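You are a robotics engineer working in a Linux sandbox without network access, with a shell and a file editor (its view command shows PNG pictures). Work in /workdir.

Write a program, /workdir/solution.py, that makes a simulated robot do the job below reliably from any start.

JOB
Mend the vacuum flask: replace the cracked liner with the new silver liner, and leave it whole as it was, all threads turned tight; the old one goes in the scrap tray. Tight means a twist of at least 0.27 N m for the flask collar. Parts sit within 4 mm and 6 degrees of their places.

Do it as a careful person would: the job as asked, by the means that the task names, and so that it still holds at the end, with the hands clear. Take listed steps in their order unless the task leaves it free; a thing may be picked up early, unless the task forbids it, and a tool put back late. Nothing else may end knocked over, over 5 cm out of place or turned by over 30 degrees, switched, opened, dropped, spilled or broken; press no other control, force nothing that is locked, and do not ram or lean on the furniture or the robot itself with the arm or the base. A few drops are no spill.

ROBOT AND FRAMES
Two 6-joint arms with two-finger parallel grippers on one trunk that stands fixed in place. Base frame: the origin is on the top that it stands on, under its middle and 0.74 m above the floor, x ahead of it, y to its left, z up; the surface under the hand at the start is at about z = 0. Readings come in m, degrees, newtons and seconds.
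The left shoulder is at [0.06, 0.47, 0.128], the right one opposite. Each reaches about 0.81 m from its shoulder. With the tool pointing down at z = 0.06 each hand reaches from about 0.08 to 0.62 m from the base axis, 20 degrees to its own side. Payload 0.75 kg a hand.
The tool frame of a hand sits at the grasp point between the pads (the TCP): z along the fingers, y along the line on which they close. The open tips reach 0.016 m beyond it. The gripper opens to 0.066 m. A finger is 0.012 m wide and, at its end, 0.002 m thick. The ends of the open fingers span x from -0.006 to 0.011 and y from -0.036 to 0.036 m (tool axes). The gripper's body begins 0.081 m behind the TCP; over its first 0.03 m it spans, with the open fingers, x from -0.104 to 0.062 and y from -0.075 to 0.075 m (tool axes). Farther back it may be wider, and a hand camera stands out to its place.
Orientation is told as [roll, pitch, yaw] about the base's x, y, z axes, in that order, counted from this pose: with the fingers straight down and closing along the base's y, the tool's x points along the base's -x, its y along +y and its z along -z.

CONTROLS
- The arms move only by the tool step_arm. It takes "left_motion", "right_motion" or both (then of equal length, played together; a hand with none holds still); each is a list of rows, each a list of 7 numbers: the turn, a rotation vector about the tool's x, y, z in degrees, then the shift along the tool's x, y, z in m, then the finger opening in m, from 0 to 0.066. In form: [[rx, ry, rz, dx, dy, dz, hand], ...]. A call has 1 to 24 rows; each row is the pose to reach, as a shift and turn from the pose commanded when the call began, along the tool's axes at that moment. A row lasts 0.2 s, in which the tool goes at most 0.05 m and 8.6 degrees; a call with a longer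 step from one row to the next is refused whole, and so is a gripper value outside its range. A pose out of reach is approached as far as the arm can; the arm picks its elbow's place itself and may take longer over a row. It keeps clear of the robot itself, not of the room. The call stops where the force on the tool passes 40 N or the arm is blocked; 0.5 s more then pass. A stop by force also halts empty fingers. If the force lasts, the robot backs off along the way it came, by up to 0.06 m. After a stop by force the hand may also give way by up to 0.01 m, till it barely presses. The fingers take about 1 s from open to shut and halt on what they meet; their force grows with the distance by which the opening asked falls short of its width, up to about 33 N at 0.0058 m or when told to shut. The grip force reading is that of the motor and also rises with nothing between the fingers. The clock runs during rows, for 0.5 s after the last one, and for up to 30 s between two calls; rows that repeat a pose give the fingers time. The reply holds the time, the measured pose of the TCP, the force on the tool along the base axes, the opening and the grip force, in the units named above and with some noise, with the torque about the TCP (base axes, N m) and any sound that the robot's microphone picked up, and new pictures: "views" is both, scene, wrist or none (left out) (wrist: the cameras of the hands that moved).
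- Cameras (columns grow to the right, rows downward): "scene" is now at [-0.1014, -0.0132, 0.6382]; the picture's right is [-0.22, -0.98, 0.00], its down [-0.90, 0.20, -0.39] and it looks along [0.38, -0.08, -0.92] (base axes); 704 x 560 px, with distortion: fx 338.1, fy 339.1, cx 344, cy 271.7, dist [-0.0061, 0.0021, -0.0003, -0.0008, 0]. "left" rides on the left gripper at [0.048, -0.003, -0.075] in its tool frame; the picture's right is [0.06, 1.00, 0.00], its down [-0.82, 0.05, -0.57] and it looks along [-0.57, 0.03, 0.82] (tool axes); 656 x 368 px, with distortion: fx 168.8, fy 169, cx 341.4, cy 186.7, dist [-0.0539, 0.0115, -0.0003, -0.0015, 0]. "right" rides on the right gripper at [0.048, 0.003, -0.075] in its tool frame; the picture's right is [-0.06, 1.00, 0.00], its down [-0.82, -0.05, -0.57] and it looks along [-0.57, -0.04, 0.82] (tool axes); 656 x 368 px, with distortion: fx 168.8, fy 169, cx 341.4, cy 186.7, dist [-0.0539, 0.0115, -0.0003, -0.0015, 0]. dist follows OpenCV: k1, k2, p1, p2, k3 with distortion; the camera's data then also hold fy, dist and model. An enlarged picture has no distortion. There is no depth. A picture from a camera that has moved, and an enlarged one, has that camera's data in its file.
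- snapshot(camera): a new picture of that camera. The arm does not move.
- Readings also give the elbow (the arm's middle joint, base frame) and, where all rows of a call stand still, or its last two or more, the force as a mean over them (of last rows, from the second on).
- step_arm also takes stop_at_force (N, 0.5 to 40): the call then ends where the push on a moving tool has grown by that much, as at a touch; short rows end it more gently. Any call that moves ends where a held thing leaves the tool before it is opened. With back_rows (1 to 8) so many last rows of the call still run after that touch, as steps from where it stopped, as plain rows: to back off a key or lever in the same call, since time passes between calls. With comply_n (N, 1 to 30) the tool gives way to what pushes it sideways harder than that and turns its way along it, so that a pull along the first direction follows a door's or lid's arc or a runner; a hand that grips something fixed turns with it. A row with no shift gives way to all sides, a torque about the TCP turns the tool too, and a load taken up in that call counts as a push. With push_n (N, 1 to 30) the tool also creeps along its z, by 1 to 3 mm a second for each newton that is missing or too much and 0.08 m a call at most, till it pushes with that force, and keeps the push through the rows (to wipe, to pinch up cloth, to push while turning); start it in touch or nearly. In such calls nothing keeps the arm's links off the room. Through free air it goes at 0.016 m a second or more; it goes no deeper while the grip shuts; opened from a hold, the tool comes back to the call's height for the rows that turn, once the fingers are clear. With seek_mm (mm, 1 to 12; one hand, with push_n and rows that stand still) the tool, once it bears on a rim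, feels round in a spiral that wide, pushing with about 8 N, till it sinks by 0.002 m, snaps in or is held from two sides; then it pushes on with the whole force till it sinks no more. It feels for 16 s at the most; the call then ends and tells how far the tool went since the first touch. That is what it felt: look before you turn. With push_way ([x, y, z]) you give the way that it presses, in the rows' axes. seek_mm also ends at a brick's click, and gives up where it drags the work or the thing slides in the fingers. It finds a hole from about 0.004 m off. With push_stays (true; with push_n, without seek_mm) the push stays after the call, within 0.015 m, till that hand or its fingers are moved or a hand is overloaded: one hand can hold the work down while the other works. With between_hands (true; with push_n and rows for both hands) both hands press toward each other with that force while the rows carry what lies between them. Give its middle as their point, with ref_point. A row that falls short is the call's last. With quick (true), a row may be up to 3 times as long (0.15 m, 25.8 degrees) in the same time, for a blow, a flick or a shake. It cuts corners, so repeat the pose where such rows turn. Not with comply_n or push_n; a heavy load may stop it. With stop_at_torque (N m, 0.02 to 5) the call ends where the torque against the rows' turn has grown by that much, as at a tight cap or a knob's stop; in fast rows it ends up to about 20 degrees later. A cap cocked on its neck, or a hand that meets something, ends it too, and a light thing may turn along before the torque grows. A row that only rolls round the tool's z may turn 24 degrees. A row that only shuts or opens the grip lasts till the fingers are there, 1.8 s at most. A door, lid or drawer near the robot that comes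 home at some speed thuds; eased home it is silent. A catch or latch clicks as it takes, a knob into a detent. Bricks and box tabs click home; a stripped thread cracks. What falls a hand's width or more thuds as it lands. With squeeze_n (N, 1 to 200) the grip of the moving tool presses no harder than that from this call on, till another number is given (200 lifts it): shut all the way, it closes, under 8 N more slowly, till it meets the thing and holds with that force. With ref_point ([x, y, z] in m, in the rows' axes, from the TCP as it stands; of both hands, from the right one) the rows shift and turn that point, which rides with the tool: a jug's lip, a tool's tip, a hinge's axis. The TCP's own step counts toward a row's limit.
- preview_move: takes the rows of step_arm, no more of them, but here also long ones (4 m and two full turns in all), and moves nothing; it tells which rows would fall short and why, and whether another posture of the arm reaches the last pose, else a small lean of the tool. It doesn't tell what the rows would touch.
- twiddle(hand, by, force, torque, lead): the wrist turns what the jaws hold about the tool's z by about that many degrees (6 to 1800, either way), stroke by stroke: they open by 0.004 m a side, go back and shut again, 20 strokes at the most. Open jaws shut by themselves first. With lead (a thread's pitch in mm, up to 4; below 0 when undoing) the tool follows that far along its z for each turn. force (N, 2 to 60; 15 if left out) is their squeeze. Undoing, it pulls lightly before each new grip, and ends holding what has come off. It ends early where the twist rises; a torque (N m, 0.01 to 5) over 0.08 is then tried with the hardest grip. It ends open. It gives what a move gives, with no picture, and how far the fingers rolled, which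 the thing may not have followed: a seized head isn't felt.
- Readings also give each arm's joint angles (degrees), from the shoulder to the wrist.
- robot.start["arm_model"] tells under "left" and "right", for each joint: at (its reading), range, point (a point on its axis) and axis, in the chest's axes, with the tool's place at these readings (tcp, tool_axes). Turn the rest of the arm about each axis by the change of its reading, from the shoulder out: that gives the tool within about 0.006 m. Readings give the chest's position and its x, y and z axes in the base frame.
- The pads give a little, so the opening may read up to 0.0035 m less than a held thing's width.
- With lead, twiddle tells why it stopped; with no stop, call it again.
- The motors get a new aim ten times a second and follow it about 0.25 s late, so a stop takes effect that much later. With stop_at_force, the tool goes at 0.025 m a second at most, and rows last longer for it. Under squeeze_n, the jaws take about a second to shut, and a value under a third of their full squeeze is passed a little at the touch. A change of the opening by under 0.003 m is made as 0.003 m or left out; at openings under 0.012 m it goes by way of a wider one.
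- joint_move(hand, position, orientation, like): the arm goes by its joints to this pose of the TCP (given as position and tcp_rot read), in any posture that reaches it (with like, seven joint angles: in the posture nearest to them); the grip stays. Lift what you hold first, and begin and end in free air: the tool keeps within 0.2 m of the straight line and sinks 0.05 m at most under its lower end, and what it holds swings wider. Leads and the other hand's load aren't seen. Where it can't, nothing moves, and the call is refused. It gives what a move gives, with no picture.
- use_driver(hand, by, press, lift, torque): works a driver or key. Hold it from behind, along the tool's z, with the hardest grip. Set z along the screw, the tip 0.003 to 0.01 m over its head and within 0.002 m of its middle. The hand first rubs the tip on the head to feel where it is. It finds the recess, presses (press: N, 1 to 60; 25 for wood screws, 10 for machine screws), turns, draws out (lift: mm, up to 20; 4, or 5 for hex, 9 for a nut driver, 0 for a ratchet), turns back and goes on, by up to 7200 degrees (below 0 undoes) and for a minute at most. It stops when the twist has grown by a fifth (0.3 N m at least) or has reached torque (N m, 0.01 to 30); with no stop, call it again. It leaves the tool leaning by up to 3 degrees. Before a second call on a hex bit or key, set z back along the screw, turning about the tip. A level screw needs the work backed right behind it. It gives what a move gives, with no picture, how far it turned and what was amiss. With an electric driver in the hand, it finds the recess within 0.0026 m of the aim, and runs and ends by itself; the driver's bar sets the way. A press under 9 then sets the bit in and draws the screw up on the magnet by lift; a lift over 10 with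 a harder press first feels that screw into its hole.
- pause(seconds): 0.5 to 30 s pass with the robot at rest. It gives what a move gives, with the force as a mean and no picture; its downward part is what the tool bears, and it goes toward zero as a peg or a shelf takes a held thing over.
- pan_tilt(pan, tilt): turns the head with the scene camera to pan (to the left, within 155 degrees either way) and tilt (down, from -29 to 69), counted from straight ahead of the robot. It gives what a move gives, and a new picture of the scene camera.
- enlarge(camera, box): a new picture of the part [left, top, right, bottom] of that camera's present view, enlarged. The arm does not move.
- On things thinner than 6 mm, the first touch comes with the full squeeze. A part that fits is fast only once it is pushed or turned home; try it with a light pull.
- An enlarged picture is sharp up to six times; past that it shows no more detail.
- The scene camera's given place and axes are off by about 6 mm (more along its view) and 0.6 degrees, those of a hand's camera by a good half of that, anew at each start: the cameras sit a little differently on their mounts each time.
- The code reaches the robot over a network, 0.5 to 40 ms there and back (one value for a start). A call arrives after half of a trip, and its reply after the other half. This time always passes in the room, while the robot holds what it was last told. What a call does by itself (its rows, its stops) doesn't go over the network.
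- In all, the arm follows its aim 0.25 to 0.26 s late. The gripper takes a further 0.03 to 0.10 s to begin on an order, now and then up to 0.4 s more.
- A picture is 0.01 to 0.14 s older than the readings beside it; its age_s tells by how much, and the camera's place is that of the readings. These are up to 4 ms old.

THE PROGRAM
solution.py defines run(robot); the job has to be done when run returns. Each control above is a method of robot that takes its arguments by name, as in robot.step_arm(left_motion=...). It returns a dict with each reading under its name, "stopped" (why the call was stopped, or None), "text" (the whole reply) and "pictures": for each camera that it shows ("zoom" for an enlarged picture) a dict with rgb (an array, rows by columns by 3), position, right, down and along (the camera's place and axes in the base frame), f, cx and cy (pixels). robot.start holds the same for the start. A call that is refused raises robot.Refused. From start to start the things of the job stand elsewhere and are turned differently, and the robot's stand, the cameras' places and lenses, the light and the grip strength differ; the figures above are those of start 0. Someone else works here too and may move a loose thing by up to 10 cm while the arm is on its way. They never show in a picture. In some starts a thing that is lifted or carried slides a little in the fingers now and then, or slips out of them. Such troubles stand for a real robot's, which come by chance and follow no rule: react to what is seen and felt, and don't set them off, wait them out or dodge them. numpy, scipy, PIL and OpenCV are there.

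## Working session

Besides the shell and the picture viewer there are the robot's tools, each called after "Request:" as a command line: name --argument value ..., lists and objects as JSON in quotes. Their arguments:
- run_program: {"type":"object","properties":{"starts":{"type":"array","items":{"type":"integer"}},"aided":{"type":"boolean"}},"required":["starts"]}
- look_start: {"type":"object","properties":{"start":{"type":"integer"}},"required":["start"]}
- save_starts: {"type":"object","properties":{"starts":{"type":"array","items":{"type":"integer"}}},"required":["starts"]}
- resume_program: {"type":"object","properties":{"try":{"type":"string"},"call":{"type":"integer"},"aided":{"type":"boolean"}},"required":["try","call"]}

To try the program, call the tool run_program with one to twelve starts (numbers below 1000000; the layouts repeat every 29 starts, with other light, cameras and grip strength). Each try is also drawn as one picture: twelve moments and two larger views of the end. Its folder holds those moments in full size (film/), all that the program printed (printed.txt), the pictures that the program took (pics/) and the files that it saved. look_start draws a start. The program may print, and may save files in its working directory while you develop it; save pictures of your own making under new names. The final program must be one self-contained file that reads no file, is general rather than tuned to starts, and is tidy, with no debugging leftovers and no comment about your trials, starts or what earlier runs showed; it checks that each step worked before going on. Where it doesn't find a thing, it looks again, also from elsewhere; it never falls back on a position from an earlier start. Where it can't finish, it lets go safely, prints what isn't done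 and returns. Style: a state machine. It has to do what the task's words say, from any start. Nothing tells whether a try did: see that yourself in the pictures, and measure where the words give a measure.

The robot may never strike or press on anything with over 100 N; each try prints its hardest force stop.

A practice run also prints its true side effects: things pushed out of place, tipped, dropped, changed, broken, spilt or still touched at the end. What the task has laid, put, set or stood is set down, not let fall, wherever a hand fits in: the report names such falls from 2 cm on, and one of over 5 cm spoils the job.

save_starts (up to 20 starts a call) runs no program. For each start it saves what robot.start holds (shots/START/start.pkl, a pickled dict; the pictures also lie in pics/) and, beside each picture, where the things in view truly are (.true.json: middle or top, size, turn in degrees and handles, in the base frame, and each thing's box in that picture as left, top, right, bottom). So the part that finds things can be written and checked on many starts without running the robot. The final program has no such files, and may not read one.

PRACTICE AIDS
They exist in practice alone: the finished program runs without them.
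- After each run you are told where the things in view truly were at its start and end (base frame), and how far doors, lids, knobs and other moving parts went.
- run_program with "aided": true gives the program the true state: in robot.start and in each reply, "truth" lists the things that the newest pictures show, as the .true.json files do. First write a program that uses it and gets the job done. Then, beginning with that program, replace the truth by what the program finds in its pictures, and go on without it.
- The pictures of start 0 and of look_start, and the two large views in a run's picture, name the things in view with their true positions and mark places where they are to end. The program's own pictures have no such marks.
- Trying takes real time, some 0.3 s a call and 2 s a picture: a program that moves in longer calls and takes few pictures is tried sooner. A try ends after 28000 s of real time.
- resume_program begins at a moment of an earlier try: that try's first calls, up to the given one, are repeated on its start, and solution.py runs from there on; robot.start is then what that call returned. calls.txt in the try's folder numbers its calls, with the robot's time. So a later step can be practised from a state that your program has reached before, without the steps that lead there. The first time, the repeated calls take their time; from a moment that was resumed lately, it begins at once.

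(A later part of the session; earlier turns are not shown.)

```bash
cd /workdir && cat src/40_linkage* src/45_room* src/50_survey*
```

```text
# --------------------------------------------------------------------------------------
# The arms' linkage and what it can run into
# --------------------------------------------------------------------------------------

SHOULDER = np.array([0.06, 0.47, 0.128])
UPPER_ARM, FOREARM, HAND = 0.306, 0.300, 0.200
ELBOW_SET = 11.22
OPEN = 0.066
TIP = 0.016

# A posture is (waist, lift, bend, roll, pitch, spin); these limits lie a little inside the real ones.
LOWEST = np.array([-170.0, -88.0, 16.0, -170.0, -100.0, -170.0])
HIGHEST = np.array([170.0, 78.0, 162.0, 170.0, 122.0, 170.0])
EASY = np.array([0.0, 0.0, 90.0, 0.0, 45.0, 0.0])


class Linkage:
    """Forward and inverse kinematics of an arm whose joints truly stand at their readings plus offsets."""

    def __init__(self, side):
        self.mirror = -1.0 if side == "left" else 1.0
        self.shoulder = SHOULDER * [1, -self.mirror, 1]
        self.offsets = np.zeros(6)

    def posture_of(self, readings):
        m = self.mirror
        return np.delete(readings, 2) * [m, 1, 1, m, 1, m] + [0, ELBOW_SET, -ELBOW_SET, 0, 0, 0]

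    def chain(self, postures):
        """Elbow, wrist, grasp point and tool axes of one posture or of many."""
        waist, lift, bend, roll, pitch, spin = np.moveaxis(postures + self.offsets, -1, 0)
        forearm = about(2, waist) @ about(1, lift + bend)
        elbow = self.shoulder + UPPER_ARM * (about(2, waist) @ about(1, lift))[..., 2]
        wrist = elbow + FOREARM * forearm[..., 2]
        axes = forearm @ about(2, roll) @ about(1, pitch) @ about(2, spin)
        return elbow, wrist, wrist + HAND * axes[..., 2], axes

    def solve(self, position, axes, near=EASY, slack=0.0):
        """The postures nearest to near that give these tool poses; NaN where there is none."""
        way = position - HAND * axes[..., 2] - self.shoulder
        cosine = np.clip((np.sum(way ** 2, -1) - UPPER_ARM ** 2 - FOREARM ** 2) / (2 * UPPER_ARM * FOREARM), -1, 1)
        waist, bend = bearing(way), np.degrees(np.arccos(cosine))
        lift = np.degrees(np.arctan2(np.hypot(way[..., 0], way[..., 1]), way[..., 2])
                          - np.arctan2(FOREARM * np.sqrt(1 - cosine ** 2), UPPER_ARM + FOREARM * cosine))
        wrist = about(1, -lift - bend) @ about(2, -waist) @ axes
        found = []
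        for sign in (1, -1):
            pitch = sign * np.degrees(np.arccos(np.clip(wrist[..., 2, 2], -1, 1)))
            roll = np.where(np.abs(pitch) > 0.5, bearing(sign * wrist[..., 2]), near[..., 3] + self.offsets[3])
            spin = bearing((about(1, -pitch) @ about(2, -roll) @ wrist)[..., 0])
            found.append(np.stack([waist, lift, bend, roll, pitch, spin], -1) - self.offsets)
        found = wrap(np.array(found))
        allowed = np.all((found >= LOWEST - slack) & (found <= HIGHEST + slack), -1, keepdims=True)
        apart = np.where(allowed, np.linalg.norm((found - near) * [1, 1, 1, 1, 1, 0.5], axis=-1, keepdims=True), np.inf)
        return np.where(allowed.any(0), np.where(apart[1] < apart[0], found[1], found[0]), np.nan)

    def balls(self, postures, gap=OPEN, load=None):
        """Centres and radii of balls that fill the arm and what it holds (given in tool axes)."""
        postures = np.atleast_2d(postures)
        elbow, wrist, position, axes = self.chain(postures)
        finger = FINGER + [0, gap / 2, 0, 0]
        hand = np.concatenate([GRIPPER, finger, finger * [1, -1, 1, 1]] + ([] if load is None else [load]))
        bar = UPPER_ARM * (about(2, postures[:, 0]) @ about(1, postures[:, 1] - ELBOW_SET))[..., 2]
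        links = [self.shoulder + bar * share for share in (0.5, 0.65, 0.8, 0.96)]
        links += [elbow + (wrist - elbow) * share for share in np.linspace(0, 1, 7)]
        centres = np.concatenate([np.stack(links, 1), position[:, None] + hand[:, :3] @ axes.transpose(0, 2, 1)], 1)
        return centres, np.concatenate([LINK_RADII, hand[:, 3]])


LINK_RADII = np.array([16, 16, 16, 28, 38, 30, 24, 24, 32, 36, 36]) / 1000
# Balls as rows of x, y, z (tool axes) and radius; a finger's y counts from the face of its pad.
GRIPPER = np.array([(0, 0, -165, 38), (0, 0, -125, 38), (-45, 0, -115, 26), (-82, 0, -104, 24), (48, 0, -88, 22),
                    *[(x, y, -100, 21) for x in (-14, 14) for y in (-56, -28, 0, 28, 56)]]) / 1000
FINGER = np.array([(3, 2, 11, 5), (3, 4, -3, 8), (3, 7, -22, 12), (3, 10, -44, 16), (3, 12, -68, 20)]) / 1000


class Solid(namedtuple("Solid", "middle axes half radius")):
    """An obstacle: a box with these half sizes whose upright edges are rounded out by radius."""

    @classmethod
    def box(cls, foot, yaw, length, width, height):
        return cls(foot + UP * height / 2, turn(UP * yaw), np.array([length, width, height]) / 2, 0.0)

    @classmethod
    def post(cls, pose, radius, height):
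        return cls(pose.at(height / 2), swing(UP, pose.axis), np.array([0, 0, height / 2]), radius)

    def distance(self, points):
        d = np.abs((points - self.middle) @ self.axes) - self.half
        flat = (np.hypot(np.maximum(d[..., 0], 0), np.maximum(d[..., 1], 0))
                + np.minimum(np.maximum(d[..., 0], d[..., 1]), 0) - self.radius)
        return np.hypot(np.maximum(flat, 0), np.maximum(d[..., 2], 0)) + np.minimum(np.maximum(flat, d[..., 2]), 0)


# A rectangle on the bench: its middle and the bearing of its length.
Patch = namedtuple("Patch", "middle yaw")

BENCH_SIZE = np.array([0.7, 1.2])
TRAY_SIZE, TRAY_FLOOR, TRAY_RIM = np.array([0.230, 0.140]), 0.004, 0.040
HOLDER_SIZES = ((0.045, 0.040), (0.068, 0.004))
LEAFLET_WIDTH, LEAFLET_HEIGHT, LEAFLET_SLANT = 0.42, 0.265, 0.125
HANDLE_REACH, HANDLE_RADIUS = 0.084, 0.007
HANDLE_BALLS = ((0.055, 0.043), (0.076, 0.046), (0.078, 0.075), (0.076, 0.102), (0.055, 0.104))
MAST = Solid.post(Pose(np.zeros(3), unit([-0.2, 0, 0.56])), 0.028, 0.6)
ROBOT_BODY = [MAST, Solid.post(Pose(np.zeros(3), UP), 0.05, 0.02),
              *[solid for side in (1, -1) for solid in (
                  Solid.post(Pose(SHOULDER * [1, side, 0], UP), 0.105, 0.02),
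                  Solid.post(Pose(SHOULDER * [1, side, 0], UP), 0.06, 0.15),
                  Solid.box(SHOULDER * [1, side, 0] - [0.13, 0, 0], 0, 0.14, 0.11, 0.07))]]


def flask_solids(pose, handle, top):
    return [Solid.post(pose, 0.042, min(top, 0.15)), Solid.post(pose, 0.030, top),
            Solid.box(pose.at(0.028) + heading(handle) * 0.065, handle, 0.054, 0.016, 0.09)]


def balls_of(shape, pose):
    """Balls that roughly fill a round part, down to its underside."""
    radius = min(shape.radius, shape.top / 2)
    heights = np.linspace(radius, shape.top - radius, int(np.ceil(shape.top / radius)))
    if shape.top > 0.06:
        return np.array([[*pose.at(height), shape.radius] for height in heights])
    ring = heading(np.arange(0, 360, 60)) @ swing(UP, pose.axis).T * (shape.radius - radius / 2)
    return np.array([[*(pose.at(height) + way), radius / 2] for height in (radius / 2, shape.top - radius / 2) for way in ring])


class Room:
    """What is known to be where."""

    def __init__(self):
        self.bench = self.tray = self.holder = self.leaflet = self.flask = self.handle = None
        self.walls, self.planned = [], []
        self.inside = [OLD_LINER, SEAL, COLLAR, CORK, CUP]
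        self.loose = {}

    def flask_top(self):
        return stacked(CASING, *self.inside).top

    def solids(self, without=()):
        """Every obstacle but the floor and the arms; without holds loose parts and names of things to leave out."""
        found = ROBOT_BODY + self.walls + self.planned
        found += [Solid.post(pose, part.shape.radius, part.shape.top)
                  for part, pose in self.loose.items() if part not in without]
        if self.flask and "flask" not in without:
            found += flask_solids(self.flask, self.handle, self.flask_top())
        if self.tray and "tray" not in without:
            found.append(Solid.box(*self.tray, *TRAY_SIZE, TRAY_RIM))
        if self.holder and "holder" not in without:
            found += [Solid.post(Pose(self.holder.middle, UP), *size) for size in HOLDER_SIZES]
        if self.leaflet and "leaflet" not in without:
            foot, yaw = self.leaflet
            back = heading(yaw + 90)
            slope = np.array([LEAFLET_SLANT, LEAFLET_HEIGHT])
            axes = turn(UP * yaw) @ turn([bearing(slope) - 90, 0, 0])
            found += [Solid(foot + axes[:, 2] * norm(slope) / 2 + axes[:, 1] * 0.01, axes,
                            np.array([LEAFLET_WIDTH, 0.02, norm(slope)]) / 2, 0.0),
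                      Solid.box(foot + back * (LEAFLET_SLANT + 0.02), yaw, LEAFLET_WIDTH, 0.1, 0.15)]
        return found

    def distance(self, points, without=()):
        return np.min([solid.distance(points) for solid in self.solids(without)], 0)

    def from_bench_edge(self, points):
        inward = BENCH_SIZE / 2 - np.abs((points - self.bench.middle) @ turn(UP * self.bench.yaw))[..., :2]
        return inward.min(-1)


# --------------------------------------------------------------------------------------
# Finding things in the scene camera's picture
# --------------------------------------------------------------------------------------

BENCH_CHROMA = np.array([-0.19, -0.19])


def rectangle(size, spacing):
    """Points along the sides of a level rectangle, with their outward ways."""
    points, outward = [], []
    for k, way in enumerate(heading(a) for a in (0, 90, 180, 270)):
        depth, length = size[k % 2], size[1 - k % 2]
        for along in np.linspace(-0.42, 0.42, max(int(length / spacing), 3)) * length:
            points.append(way * depth / 2 + np.cross(UP, way) * along)
            outward.append(way)
    return np.array(points), np.array(outward)


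def placed(points, places):
    """Points of a thing's own frame at each of the places (x, y, yaw)."""
    return points @ about(2, places[:, 2]).transpose(0, 2, 1) + (places * [1, 1, 0])[:, None]


def solid_corners(solid):
    ring = np.array([heading(a) for a in range(0, 360, 30)]) * solid.radius
    return (lattice(*[(-1, 1)] * 3)[:, None] * solid.half + ring).reshape(-1, 3) @ solid.axes.T + solid.middle


class Survey:
    """Reads one picture of the scene camera; the robot's own body and arms are left out of it."""

    def __init__(self, view, arms):
        self.view = view
        view.hide(solid_corners(MAST))
        for arm in arms:
            centres, radii = arm.link.balls(arm.posture, arm.gap, arm.load)
            for centre, radius in zip(centres[0], radii):
                if view.depth(centre) > 0.1 and centre[2] > 0.2:
                    view.hide(centre + unit(lattice(*[(-1, -0.4, 0.4, 1)] * 3)) * (radius + 0.012))
        self.tints = chroma(view.blurred(1.0))
        near = view.project(lattice(np.linspace(0.0, 0.26, 20), np.linspace(-0.36, 0.36, 50), [0.0]))
        tints = sample(self.tints, near[view.shows(near)])
        tints = tints[np.linalg.norm(tints - BENCH_CHROMA, axis=-1) < 0.17]
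        self.bench_tint = np.median(tints, 0) if len(tints) else BENCH_CHROMA
        view.cast = self.bench_tint - BENCH_CHROMA
        self.bench = self.tinted((0, 0), 0.075)

    def tinted(self, offset, width):
        """How near each pixel's tint is to the bench's plus an offset."""
        return np.exp(-(np.linalg.norm(self.tints - self.bench_tint - offset, axis=-1) / width) ** 4).astype(np.float32)

    def contrast(self, image, inner, outer):
        """For each row of point pairs, how much stronger an image is at the inner than at the outer points."""
        inner, outer = self.view.project(inner), self.view.project(outer)
        seen = self.view.shows(inner) & self.view.shows(outer)
        return np.sum((sample(image, inner) - sample(image, outer)) * seen, -1) / (0.5 * seen.sum(-1) + 0.5 * seen.shape[-1])

    def find_bench(self):
        points, outward = rectangle(BENCH_SIZE, 0.02)
        green = self.tinted((0, 0), 0.13)

        def score(places, level):
            gap = max(0.016 / 2 ** level, 0.005)
            inner, outer = (self.view.project(placed(points + outward * gap * s, places)) for s in (-1, 1))
            step = np.log(self.view.sample(inner) + 10) - np.log(self.view.sample(outer) + 10)
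            change = np.maximum(step.mean(-1), 3 * step.std(-1))
            return np.mean(sample(green, inner) * np.minimum(change / 0.2, 1) * self.view.shows(inner) * self.view.shows(outer), -1)

        place, quality = climb(score, np.zeros(3), [0.02, 0.02, 3], (16, 8, 3), 4)
        return Patch(at_height(place, 0), place[2]) if quality > 0.2 else None

    def find_walls(self, bench):
        """A wall stands along each side of the bench beyond which the wall's paint shows."""
        paint = (self.tints[..., 0] < self.bench_tint[0] + 0.03).astype(np.float32)
        points, outward = rectangle(BENCH_SIZE + 0.12, 0.02)
        walls = []
        for side in range(4):
            way = heading(bench.yaw + 90 * side)
            row = points[outward @ heading(90 * side) > 0.5] @ turn(UP * bench.yaw).T + bench.middle
            pixels = self.view.project(row)
            seen = self.view.shows(pixels) & (sample(self.view.blurred(1.0), pixels).min(-1) < 120)
            foot = bench.middle + way * (BENCH_SIZE[side % 2] / 2 + 0.02)
            beyond_robot = np.dot(foot, way) > 0.25 and np.max(np.array([SHOULDER, SHOULDER * [1, -1, 1]]) @ way) < foot @ way
            if beyond_robot and (seen.sum() < 4 or sample(paint, pixels[seen]).mean() > 0.6):
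                walls.append(Solid.box(foot + way * 0.5 - UP, bench.yaw + 90 * side, 1.0, 4.0, 3.0))
        return walls

    def on_bench(self, room, name, score, steps, turns, floor):
        """The place on the bench with the best score, if that passes floor."""
        def kept_on(places, level):
            spots = places * [1, 1, 0]
            return score(places, level) * (room.from_bench_edge(spots) > 0) * (room.distance(spots + UP * 0.01, [name]) > 0.03)

        reach = np.abs(turn(UP * room.bench.yaw)[:2, :2]) @ BENCH_SIZE / 2
        place, quality = climb(kept_on, room.bench.middle * [1, 1, 0], steps, (*(reach / steps[:2]).astype(int), turns), 5)
        return Patch(at_height(place, 0), place[2]) if quality > floor else None

    def find_leaflet(self, room):
        """The leaflet, by the middle of its lower edge."""
        paper = self.tinted((0.2, 0.12), 0.16) * (self.view.blurred(1.0).mean(-1) > 70)
        paper = cv2.morphologyEx(paper.astype(np.float32), cv2.MORPH_CLOSE, np.ones((9, 9), np.uint8))
        rise = np.array([0, LEAFLET_SLANT, LEAFLET_HEIGHT])
        points, outward = (p @ np.array([[1, 0, 0], unit(rise), [0, 0, 0]]) for p in rectangle((LEAFLET_WIDTH, norm(rise)), 0.035))

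        def score(places, level):
            gap = max(0.03 / 2 ** level, 0.006)
            return self.contrast(paper, *(placed(points + rise / 2 + outward * gap * s, places) for s in (-1, 1)))

        return self.on_bench(room, "leaflet", score, np.array([0.03, 0.03, 12]), 15, 0.35)

    def find_tray(self, room):
        grey = self.tinted((0.17, 0.21), 0.14)
        points, outward = rectangle(TRAY_SIZE, 0.022)

        def score(places, level):
            gap = max(0.018 / 2 ** level, 0.007)
            rim, ways = placed(points, places), placed(outward, places * [0, 0, 1])
            rim[..., 2] = TRAY_RIM * (np.sum((self.view.origin - rim) * ways, -1) < 0)
            return self.contrast(grey, rim - ways * gap, rim + ways * gap)

        return self.on_bench(room, "tray", score, np.array([0.015, 0.015, 10]), 9, 0.35)

    def find_holder(self, room):
        brown = self.tinted((0.42, -0.15), 0.2)
        ring = np.array([heading(a) for a in range(0, 360, 20)])

        def score(places, level):
            return self.contrast(brown, placed(ring * 0.032 + UP * 0.025, places), placed(ring * 0.085, places))

        return self.on_bench(room, "holder", score, np.array([0.012, 0.012, 0]), 0, 0.5)

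    def scan(self, room, shape, attitudes, without, count=5):
        """The likeliest poses, best first, of a round thing resting on the bench in one of these attitudes."""
        tile, step, blur = (0.1, 0.004, 1.6) if len(attitudes) < 3 else (0.1, 0.007, 2.4)
        shifts = lattice(*[np.arange(-tile / 2, tile / 2, step)] * 2, [0.0])
        tiles = lattice(*[np.arange(-0.65, 0.7, tile)] * 2, [0.0]) + room.bench.middle
        found = []
        for middle in tiles[room.from_bench_edge(tiles) > -tile / 2]:
            free = shifts[(room.from_bench_edge(middle + shifts) > 0)
                          & (room.distance(middle + shifts + UP * 0.02, without) > 0.5 * shape.radius)]
            for attitude in attitudes if len(free) else ():
                line = outline_in(self.view, shape, Pose(middle + attitude.foot, attitude.axis), spacing=shape.radius / 5,
                                  whole=True)
                points = line.points + free[:, None]
                core = self.view.project(middle + free[:, None] + attitude.at(np.linspace(0.2, 1, 6)[:, None] * shape.top))
                scores = (agreement(self.view, line, self.view.project(points), blur)
                          * np.minimum(1.3 - sample(self.bench, core).mean(-1), 1))
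                found.append((scores.max(), Pose(middle + free[np.argmax(scores)] + attitude.foot, attitude.axis)))
        poses = []
        for score, pose in sorted(found, key=lambda entry: -entry[0]):
            if score > 0.1 and len(poses) < count and all(
                    norm(pose.at(shape.top / 2) - other.at(shape.top / 2)) > 0.04 or pose.axis @ other.axis < 0.5
                    for other in poses):
                poses.append(pose)
        return poses

    def is_bare(self, spots, radius):
        """Whether bare bench shows all round each of these spots."""
        disc = lattice(*[np.linspace(-radius, radius, 9)] * 2, [0.0])
        pixels = self.view.project(spots[:, None] + disc[np.linalg.norm(disc, axis=1) <= radius * 1.01])
        return np.mean((sample(self.tinted((0, 0), 0.12), pixels) > 0.3) & self.view.shows(pixels), -1) > 0.93


STANDING = [Pose(np.zeros(3), UP)]


def upside_down(shape):
    return [Pose(UP * shape.top, -UP)]


def lying(shape):
    return [Pose(UP * shape.radius - heading(a) * shape.top / 2, heading(a)) for a in range(0, 360, 15)]


def find_handle(view, pose, blockers):
    """The bearing at which the flask's handle shows best as a pale ridge, and how clearly it does."""
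    bearings = np.arange(0, 360, 1.0)
    bar = np.array([(0.052, 0.111), (0.062, 0.111), (0.072, 0.109), (0.081, 0.101), (0.084, 0.09), (0.084, 0.075),
                    (0.084, 0.06), (0.081, 0.045), (0.07, 0.036), (0.058, 0.035)])
    points = heading(bearings)[:, None] * bar[:, :1] + pose.at(bar[:, 1:])
    aside = unit(np.cross(np.gradient(points, axis=1), view.origin - points)) * HANDLE_RADIUS
    blur = max(0.0012 * view.f[0] / view.depth(pose.at(0.08)), 0.7)
    left, *inner, right = (view.sample(view.project(points + aside * s), blur) for s in (-1.7, -0.5, 0.5, 1.7))
    ridge = np.log((np.minimum(*inner).min(-1) + 10) / (np.maximum(left.min(-1), right.min(-1)) + 10))
    seen = view.shows(view.project(points))
    for shape, place in blockers:
        frame = swing(UP, place.axis)
        seen &= ~shape.hides((points.reshape(-1, 3) - place.foot) @ frame, (view.origin - place.foot) @ frame).reshape(seen.shape)
    scores = np.mean(np.clip(ridge / 0.3, -0.2, 1) * view.likeness(sum(inner) / 2, "cream") * seen, -1)
    scores = ndimage.gaussian_filter1d(scores, 1.5, mode="wrap")
    return float(bearings[np.argmax(scores)]), float(scores.max())
```

```bash
cd /workdir && cat src/60_arm* src/65_hand*
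```

```text
# --------------------------------------------------------------------------------------
# Driving the robot
# --------------------------------------------------------------------------------------

class Trouble(Exception):
    """A step did not go as it should."""


class Rig:
    """The robot with its newest readings."""

    def __init__(self, robot):
        self.robot = robot
        self.readings = robot.start

    def call(self, control, **arguments):
        try:
            reply = getattr(self.robot, control)(**arguments)
        except self.robot.Refused as refusal:
            raise Trouble(f"{control} was refused: {refusal}") from refusal
        if "left_position" in reply:
            self.readings = reply
        return reply

    def look(self, pan, tilt):
        return View(self.call("pan_tilt", pan=float(pan), tilt=float(tilt))["pictures"]["scene"])

    def zoom(self, camera, view, points):
        """An enlarged picture of the part of a camera's view that holds these points."""
        pixels = view.project(points)
        size = np.array([view.width, view.height], float)
        low, high = np.clip(pixels.min(0), 0, size), np.clip(pixels.max(0), 0, size)
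        half = size / 2 * np.clip(np.max((high - low) / size), 0.17, 1.0)
        middle = np.clip((low + high) / 2, half, size - half)
        box = [int(round(v)) for v in (*(middle - half), *(middle + half))]
        return View(self.call("enlarge", camera=camera, box=box)["pictures"]["zoom"])


def envelope(shape, pose, margin):
    """Points round a shape, margin away from it."""
    ring = heading(np.arange(0, 360, 45)) @ swing(UP, pose.axis).T * (shape.radius + margin)
    return np.concatenate([ring + pose.at(shape.bottom - margin / 2), ring + pose.at(shape.top + margin / 2)])


def tightness(gaps):
    """A cost that rises from 0 at a roomy gap to 1 at none."""
    return (np.maximum(ROOMY - gaps, 0) / ROOMY) ** 2


def ball_gaps(centres, radii, other_centres, other_radii):
    """The least gap between two sets of balls, for each of a row of such sets."""
    squares = (np.sum(centres ** 2, -1)[..., None] + np.sum(other_centres ** 2, -1)[:, None]
               - 2 * centres @ other_centres.transpose(0, 2, 1))
    return np.min(np.sqrt(np.maximum(squares, 0)) - radii[:, None] - other_radii, axis=(1, 2))


def way_length(corners):
    return float(np.sum(np.linalg.norm(np.diff(corners, axis=0) * [1, 1, 1, 0.5, 0.5, 0.3], axis=1)))


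def densely(corners, step):
    """Postures along a way, about step degrees apart."""
    legs = [np.linspace(a, b, 2 + int(way_length([a, b]) / step))[1:] for a, b in zip(corners, corners[1:])]
    return np.concatenate([[corners[0]], *legs])


def is_posture(posture):
    return not np.isnan(posture).any()


ROOMY, TOO_CLOSE = 0.035, 0.006


class Arm:
    """One arm: planned and straight moves, its grip and its camera.

    Postures are joint readings.  drive turns them into the poses that the robot reads and is told,
    link into the true ones.  Each joint hangs back from its aim by sag and sticks within play to
    either side of that; both are learnt on the move.
    """
    SAG = np.array([0.0, -1.25, -0.25, 0.0, 0.0, 0.0])
    PLAY = np.array([0.18, 0.95, 0.4, 0.15, 0.2, 0.15])
    STILL = np.array([0.03, 0.04, 0.04, 0.08, 0.08, 0.2])
    OFFSET_SPREAD = np.array([1.0, 1.0, 1.3, 2.0, 1.5, 3.0])
    ROW_SHIFT, ROW_TURN, MOST_ROWS = 0.040, 8.0, 24

    def __init__(self, rig, side, room):
        self.rig, self.side, self.room, self.other = rig, side, room, None
        self.drive, self.link = Linkage(side), Linkage(side)
        self.aim = self.posture
        self.sag, self.play, self.ways = self.SAG.copy(), self.PLAY.copy(), np.zeros(6)
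        self.opening = OPEN
        self.load, self.soft_load = None, False
        self.camera = View(rig.robot.start["pictures"][side]).seen_from(*self.read_pose)
        self.camera_offset = np.zeros(3)

    # ---- readings

    def reading(self, name):
        return np.array(self.rig.readings[f"{self.side}_{name}"], float)

    @property
    def read_pose(self):
        rotation = Rotation.from_euler("xyz", self.reading("tcp_rot"), degrees=True)
        return self.reading("position"), rotation.as_matrix() @ FINGERS_DOWN

    @property
    def posture(self):
        coarse = self.drive.posture_of(self.reading("joint angles"))
        fine = self.drive.solve(*self.read_pose, coarse, slack=20)
        return fine if np.abs(fine - coarse).max() < 2 else coarse

    @property
    def position(self):
        return self.link.chain(self.posture)[2]

    @property
    def axes(self):
        return self.link.chain(self.posture)[3]

    @property
    def gap(self):
        return float(self.reading("finger_gap"))

    def in_tool(self, pose):
        return Pose((pose.foot - self.position) @ self.axes, pose.axis @ self.axes)

    def from_tool(self, pose):
        return Pose(self.position + self.axes @ pose.foot, self.axes @ pose.axis)

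    def calibrate(self, sightings, place):
        """Find the joints' offsets that make (posture, pose in tool axes) sightings agree on one upright
        thing that stands near place; gives the misfit that is left, in standard deviations."""
        postures = np.array([posture for posture, _ in sightings])
        seen = np.array([[pose.at(FLASK.touch), pose.axis] for _, pose in sightings])

        def misfits(offsets):
            _, _, position, axes = self.drive.chain(postures + offsets)
            points, ups = np.einsum("nij,nkj->kni", axes, seen)
            points = points + position - place - UP * FLASK.touch
            middle = points.mean(0) * [1, 1, 0]
            return np.concatenate([np.ravel((points - middle) / 0.0005), np.ravel(ups[:, :2] / 0.004),
                                   middle / 0.006, offsets / self.OFFSET_SPREAD])

        self.link.offsets = least_squares(misfits, self.link.offsets).x
        return float(np.sqrt(np.mean(misfits(self.link.offsets) ** 2)))

    # ---- planning

    def clearance(self, postures, without=(), working=False):
        """For each posture, how far the arm stays from everything; working fingers may near the bench."""
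        if len(postures) > 1000:
            return np.concatenate([self.clearance(half, without, working) for half in np.array_split(postures, 2)])
        centres, radii = self.link.balls(postures, OPEN, self.load)
        hand = len(LINK_RADII) + len(GRIPPER)
        gaps = centres[..., 2] - radii
        gaps[:, hand:] = ROOMY if working else 2 * gaps[:, hand:]
        gaps = np.minimum(gaps, self.room.distance(centres, without) - radii).min(-1)
        body = slice(len(LINK_RADII) + 2, None)
        gaps = np.minimum(gaps, ball_gaps(centres[:, body], radii[body], centres[:, :9], radii[:9]) + 0.02)
        if "other arm" in without:
            return gaps
        other = self.other
        return np.minimum(gaps, ball_gaps(centres, radii, *other.link.balls(other.posture, other.gap, other.load)))

    def postures_for(self, positions, axes, shifts):
        """For each tool pose, a row of postures: the one for it and those for these shifts from it."""
        first = self.link.solve(positions, axes)
        return np.stack([first] + [self.link.solve(positions + shift, axes, first) for shift in shifts], -2)

    def strain(self, postures, without=()):
        """For each row of postures, how near it comes to obstacles and joint limits; inf where it cannot be."""
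        able = np.all(np.abs(postures - postures[..., :1, :])[..., :5] < 50, (-1, -2))
        rows = postures[able]
        spare = np.minimum(np.minimum(rows - LOWEST, HIGHEST - rows).min(-1), np.abs(rows[..., 4])).min(-1)
        gaps = self.clearance(rows.reshape(-1, 6), without, working=True).reshape(rows.shape[:2]).min(-1)
        costs = np.full(able.shape, np.inf)
        costs[able] = np.where(gaps > TOO_CLOSE, 2 * tightness(gaps) + tightness(0.002 * spare), np.inf)
        return costs

    def route(self, goal):
        """The corners of a short and roomy way to a posture."""
        start = self.posture

        def tucked(posture, radius, height):
            _, wrist, position, axes = self.link.chain(posture)
            inward = max(norm((wrist - self.link.shoulder)[:2]) - radius, 0) * heading(posture[0])
            return self.link.solve(position - inward + UP * max(height - position[2], 0), axes, posture, slack=3)

        ways = [[start, goal]]
        for height in (0.0, 0.1, 0.15, 0.2, 0.24, 0.27, 0.3, 0.34, 0.38, 0.42, 0.46):
            first, last = ([p for p in [tucked(end, 1.0, height)] if is_posture(p)] for end in (start, goal))
            for radius in (1.0, 0.38, 0.3, 0.22):
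                middle = [tucked(end, radius, height) for end in (start, goal)]
                if is_posture(middle):
                    ways += [[start, *first, *middle, *last, goal], [start, *middle, goal]]
                    ways += [[start, *first, middle[0], *last, goal], [start, *first, middle[1], *last, goal]]
        best, lowest = None, np.inf
        for way in sorted(ways, key=way_length):
            if way_length(way) >= lowest:
                break
            gaps = self.clearance(densely(way, 2.0))
            cost = way_length(way) + 100 * np.sum(tightness(gaps))
            if cost < lowest and gaps.min() > min(TOO_CLOSE, gaps[0] - 0.003, gaps[-1] - 0.003):
                best, lowest = way, cost
        if best is None:
            raise Trouble(f"the {self.side} arm finds no free way")
        return best

    # ---- moving

    def send(self, aims, **options):
        """Play postures as rows, and keep track of what the arm was last told."""
        _, _, origin, frame = self.drive.chain(self.aim)
        _, _, positions, axes = self.drive.chain(aims)
        rows = [[*rotvec_of(frame.T @ a), *(p - origin) @ frame, self.opening] for p, a in zip(positions, axes)]
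        reply = self.rig.call("step_arm", **{f"{self.side}_motion": np.round(rows, 6).tolist()}, **options)
        stop = reply["stopped"]
        self.aim = self.posture if stop else aims[-1]
        if stop and self.soft_load and "left the tool" in stop:
            # A soft thing that gives way in the fingers feels lost; the next look at it tells.
            self.opening = self.gap
        elif stop and not (options and "torque" in stop):
            raise Trouble(f"the {self.side} arm was {stop}")
        return reply

    def follow(self, corners, pace=1.0, free=True, **options):
        """Go along postures, taking up each joint's play; free tells that nothing should be touched.

        Tells whether it came to the end."""
        start, aim = self.posture, self.aim.copy()
        aim[3:] = start[3:] + np.clip(aim[3:] - start[3:], -1, 1)
        anchor, aims, ways = start, [self.aim], np.zeros(6)
        for posture in densely(corners, 1.0):
            way = np.sign(posture - anchor) * (np.abs(posture - anchor) > self.STILL)
            aim = np.where(way == 0, aim, posture + (self.sag + way * self.play) * self.burden(posture))
            anchor, ways = np.where(way == 0, anchor, posture), np.where(way == 0, ways, way)
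            aims.append(aim)
        rows = self.paced(np.array(aims), pace)
        for part in np.array_split(rows, int(np.ceil(len(rows) / self.MOST_ROWS))):
            if self.send(part, **options)["stopped"]:
                return False
        if free:
            lag = (self.aim - self.posture) / self.burden(self.posture)
            miss = np.clip(lag - self.sag - ways * self.play, -1, 1) * (ways != 0)
            turned_back = (ways * self.ways < 0) & (np.abs(corners[-1] - start).max() < 15)
            self.sag += miss * np.where(turned_back, 0.35, 0.7)
            self.play = np.clip(self.play + 0.35 * miss * ways * turned_back, 0.4 * self.PLAY, 1.8 * self.PLAY)
        self.ways = np.where(ways == 0, self.ways, ways)
        return True

    @staticmethod
    def burden(posture):
        """The shoulder's sag and play grow as the arm stretches out."""
        lever = UPPER_ARM * np.sin(np.radians(posture[1])) + FOREARM * np.sin(np.radians(posture[1] + posture[2]))
        return np.array([1, max(lever / 0.44, 0.4), 1, 1, 1, 1])

    def paced(self, aims, pace):
        """Rows along a run of aims that start gently and ease into their end."""
        _, _, positions, axes = self.drive.chain(aims)
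        turns = np.degrees(Rotation.from_matrix(axes[1:] @ axes[:-1].transpose(0, 2, 1)).magnitude())
        shifts = np.linalg.norm(np.diff(positions, axis=0), axis=1)
        effort = np.cumsum([0, *np.maximum(shifts / self.ROW_SHIFT, turns / self.ROW_TURN) / pace + 1e-6])
        cruise = max(int(np.ceil(effort[-1] - 1.25)), 0)
        shares = np.cumsum([0.5] + [1.0] * cruise + [0.5, 0.2, 0.05])
        return np.stack([np.interp(shares / shares[-1] * effort[-1], effort, joint) for joint in aims.T], -1)

    def line(self, position, axes):
        """Postures along the straight line to a pose."""
        start, frame = self.position, self.axes
        rotation = rotvec_of(axes @ frame.T)
        postures = [self.posture]
        for share in np.linspace(0, 1, 2 + int(max(norm(position - start) / 0.006, norm(rotation) / 2)))[1:]:
            postures.append(self.link.solve(start + (position - start) * share, turn(rotation * share) @ frame,
                                            postures[-1], slack=4))
            if not np.abs(postures[-1] - postures[-2]).max() < 45:
                raise Trouble(f"the {self.side} arm cannot reach there")
        return postures

    def slide(self, position, axes=None, within=0.002, pace=0.5):
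        """Move straight through free air, and correct till the tool is within that of the place sideways."""
        axes = self.axes if axes is None else axes
        for _ in range(10):
            if (norm((position - self.position) * [1, 1, 0.5]) <= within
                    and norm(rotvec_of(axes @ self.axes.T)) <= 0.4 + 200 * within):
                return
            self.follow(self.line(position, axes), pace)
        if norm(position - self.position) > within + 0.003:
            raise Trouble(f"the {self.side} arm is held up")

    def approach(self, position, axes, shift=np.zeros(3), within=0.003):
        """Go by a planned way to a place that lies shift away from a pose."""
        goal = self.link.solve(position + shift, axes, np.nan_to_num(self.link.solve(position, axes, slack=4)), slack=4)
        if not is_posture(goal):
            raise Trouble(f"the {self.side} arm cannot reach there")
        if not any(self.follow(self.route(goal), 1.0 if self.load is None else 0.6) for _ in range(3)):
            raise Trouble(f"the {self.side} arm does not get there")
        self.slide(position + shift, axes, within)

    def feel(self, position, axes=None, step=0.004, give=0.004):
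        """Move straight in short steps till the tool is there or stays give behind; tells how far it fell short."""
        axes, start = self.axes if axes is None else axes, self.position
        way = unit(position - start)
        for share in np.linspace(0, 1, 1 + int(np.ceil(norm(position - start) / step)))[1:]:
            target = start + (position - start) * share
            self.follow(self.line(target, axes), 0.25, free=False)
            if np.dot(target - self.position, way) > give:
                break
        return float(np.dot(position - self.position, way))

    def twist(self, angle, advance=0.0, pace=1.0, **options):
        """Roll the tool about its own axis while it advances along it; tells whether it came to the end."""
        goal = self.line(self.position + self.axes[:, 2] * advance, self.axes)[-1]
        goal[5] = np.clip(goal[5] + angle, LOWEST[5], HIGHEST[5])
        return self.follow([self.posture, goal], pace, free=False, **options)

    def lean_on(self, distance):
        """Put the aim that much farther along the tool's axis, wherever the tool is held up."""
        _, _, position, axes = self.drive.chain(self.aim)
        goal = self.drive.solve(position + self.axes[:, 2] * distance, axes, self.aim, slack=4)
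        if not is_posture(goal):
            raise Trouble(f"the {self.side} arm cannot reach there")
        return self.send(np.linspace(self.aim, goal, 3)[1:])

    def relax(self):
        """Take the aim back to where the arm is, so that it presses on nothing."""
        self.send(self.paced(np.array([self.aim, self.posture + self.sag * self.burden(self.posture)]), 0.25))

    def take_over(self):
        """Give the arm an aim that is known exactly."""
        self.aim = self.posture
        self.rig.call("joint_move", hand=self.side, position=self.reading("position").tolist(),
                      orientation=self.reading("tcp_rot").tolist(), like=self.reading("joint angles").tolist())

    def grip(self, opening):
        self.opening = float(opening)
        self.send(self.aim[None])
        return self.gap

    # ---- seeing

    def look(self, points):
        """An enlarged view of these points from where the hand's camera truly is."""
        view = self.rig.zoom(self.side, self.camera.carried_to(self.position, self.axes), points)
        view = view.seen_from(*self.read_pose).carried_to(self.position + self.axes @ self.camera_offset, self.axes)
        hide_fingers(view, self.position, self.axes, self.gap)
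        return view

    def find_own_camera(self):
        """Learn from the fingertips where the camera really sits; tells whether they showed clearly."""
        view = self.rig.zoom(self.side, self.camera, lattice((-0.02, 0.02), (-0.045, 0.045), [TIP]))
        offset, clearness = find_camera_offset(view.seen_from(*self.read_pose), self.gap)
        if clearness > 0.1:
            self.camera_offset = offset
        return clearness > 0.1


# --------------------------------------------------------------------------------------
# Handling the parts
# --------------------------------------------------------------------------------------

PAD = 0.008
YAWS = np.arange(0.0, 360.0, 15.0)
LEANS = np.arange(0.0, 91.0, 15.0)[:, None]
SEEN = 0.5


def hand_on(part, pose, yaw, lean):
    """Tool position and axes with the pads on a part; yaw and lean count as if it stood upright."""
    axes = swing(UP, pose.axis) @ tool_axes(yaw, lean)
    return pose.at(part.touch) - axes @ [part.aside, 0, PAD], axes


def stand_off(part, axis, axes, margin):
    """The shift back along the tool that takes the fingertips from a part to margin clear of it."""
    cosine = np.clip(-axes[..., 2] @ axis, 0, 1)
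    beyond = (part.shape.top - part.touch) * cosine + part.shape.radius * np.sqrt(1 - cosine ** 2)
    return -axes[..., 2] * (beyond + TIP - PAD + margin)[..., None]


def hand_on_handle(foot, handle, lean):
    return foot + heading(handle) * (HANDLE_REACH - 0.006) + UP * 0.085, tool_axes(handle + 180, lean)


def realigned(pose, height, axis):
    """A pose turned to another axis about its point at this height."""
    return Pose(pose.at(height) - axis * height, axis)


class Hand(Arm):
    """An arm that takes round parts and puts them in place; hold is the held part's pose in tool axes."""

    def __init__(self, rig, side, room):
        super().__init__(rig, side, room)
        self.part = self.hold = None

    def costs(self, positions, axes, shifts, without):
        postures = self.postures_for(positions, axes, shifts)
        detour = np.nan_to_num(np.abs(postures[..., 0, 3:] - self.posture[3:]).sum(-1))
        return self.strain(postures, without) + 0.0003 * detour

    def grasp_costs(self, part, pose, yaws, leans, rise, without):
        """How hard it is to take a part with each of these holds and raise it, or to put it there."""
        positions, axes = hand_on(part, pose, yaws, leans)
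        positions = np.where(np.abs(axes[..., 2, 1:2]) < 0.15, positions, np.nan)
        return self.costs(positions, axes, [stand_off(part, pose.axis, axes, 0.025), UP * rise], without) + leans / 150

    def rest(self):
        position = np.array([0.28, -0.42 * self.link.mirror, 0.34])
        if norm(position - self.position) > 0.03 or angle_between(self.axes[:, 2], -UP) > 10:
            self.approach(position, tool_axes(0.0), within=0.015)

    def withdraw(self, distance):
        self.slide(self.position - self.axes[:, 2] * distance, within=0.004, pace=0.3)

    def reach_for(self, part, pose, yaw, lean, locate):
        """Bring the open fingers round a part, aiming by what locate(hand, reach) sees; gives its pose."""
        position, axes = hand_on(part, pose, yaw, lean)
        self.approach(position, axes, stand_off(part, pose.axis, axes, 0.03))
        for reach in (0.025, 0.008, 0.008, 0.008):
            before, pose = pose, locate(self, reach)
            position, axes = hand_on(part, pose, yaw, lean)
            self.slide(position + stand_off(part, pose.axis, axes, 0.008), axes, within=0.001)
            if reach < 0.01 and norm(pose.at(part.touch) - before.at(part.touch)) < 0.003:
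                break
        else:
            raise Trouble(f"the {part.name} does not keep still")
        if self.feel(position, axes, step=0.007) > 0.005:
            raise Trouble(f"the fingers met something on their way round the {part.name}")
        return pose

    def close_on(self, part, pose):
        if abs(self.grip(part.close) - part.width) > 0.004:
            self.grip(OPEN)
            raise Trouble(f"the fingers did not close on the {part.name}")
        self.take(part, pose)

    def take(self, part, pose):
        self.part, self.hold = part, self.in_tool(pose)
        self.load, self.soft_load = balls_of(part.shape, self.hold), part is SEAL

    def let_go(self):
        self.relax()
        self.grip(OPEN)
        self.part, self.hold, self.load, self.soft_load = None, None, None, False

    def check_hold(self, lean=4.0):
        """Look how the part sits in the fingers."""
        part, guess = self.part, self.from_tool(self.hold)
        if not self.soft_load and abs(self.gap - part.width) > 0.004:
            raise Trouble(f"the {part.name} has left the fingers")
        view = self.look(envelope(part.shape, guess, 0.012))
        if self.soft_load:
            view = view.stretched(self.position, self.axes[:, 1], 2 * part.shape.radius / (self.gap + 0.001))
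        fit = fit_shape(view, part.shape, guess, 0.005, lean, 0.006)
        if fit.support < SEEN:
            raise Trouble(f"the {part.name} does not show in the fingers")
        self.hold = self.in_tool(fit.pose)

    def poses_to_put(self, target, turns):
        """Tool poses that bring the held part to target, turned about its axis by these angles."""
        axes = swing(UP, target.axis) @ about(2, turns) @ swing(self.axes @ self.hold.axis, UP) @ self.axes
        return target.foot - axes @ self.hold.foot, axes

    def put(self, target, depth, turns=YAWS, without=()):
        """Lower the held part by depth into its place, and tell how far it stays short of that."""
        positions, axes = self.poses_to_put(target, np.asarray(turns, float))
        above = target.axis * (depth + 0.02)
        costs = self.costs(positions, axes, [above, stand_off(self.part, target.axis, axes, 0.015)], without)
        if not np.isfinite(costs.min()):
            raise Trouble(f"the {self.side} arm cannot put the {self.part.name} there")
        self.approach(positions[least(costs)], axes[least(costs)], above)
        self.check_hold()
        position, axes = self.poses_to_put(target, 0.0)
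        self.slide(position + target.axis * (depth + 0.005), axes, within=0.0007)
        if depth > 0.04 and self.feel(position + target.axis * (depth - 0.02), axes) < 0.004:
            self.feel(position + target.axis * 0.01, axes, step=0.008, give=0.006)
        if np.dot(self.position - position, target.axis) < (0.02 if depth > 0.04 else np.inf):
            self.feel(position - target.axis * 0.002, axes)
        return float(np.dot(self.position - position, target.axis))

    def leave(self):
        """Let the part go and draw the fingers off it; gives the pose in which it was left."""
        part, pose = self.part, self.from_tool(self.hold)
        self.let_go()
        shift = stand_off(part, pose.axis, self.axes, 0.012)
        self.feel(self.position + shift, step=0.008, give=0.01)
        return pose
```

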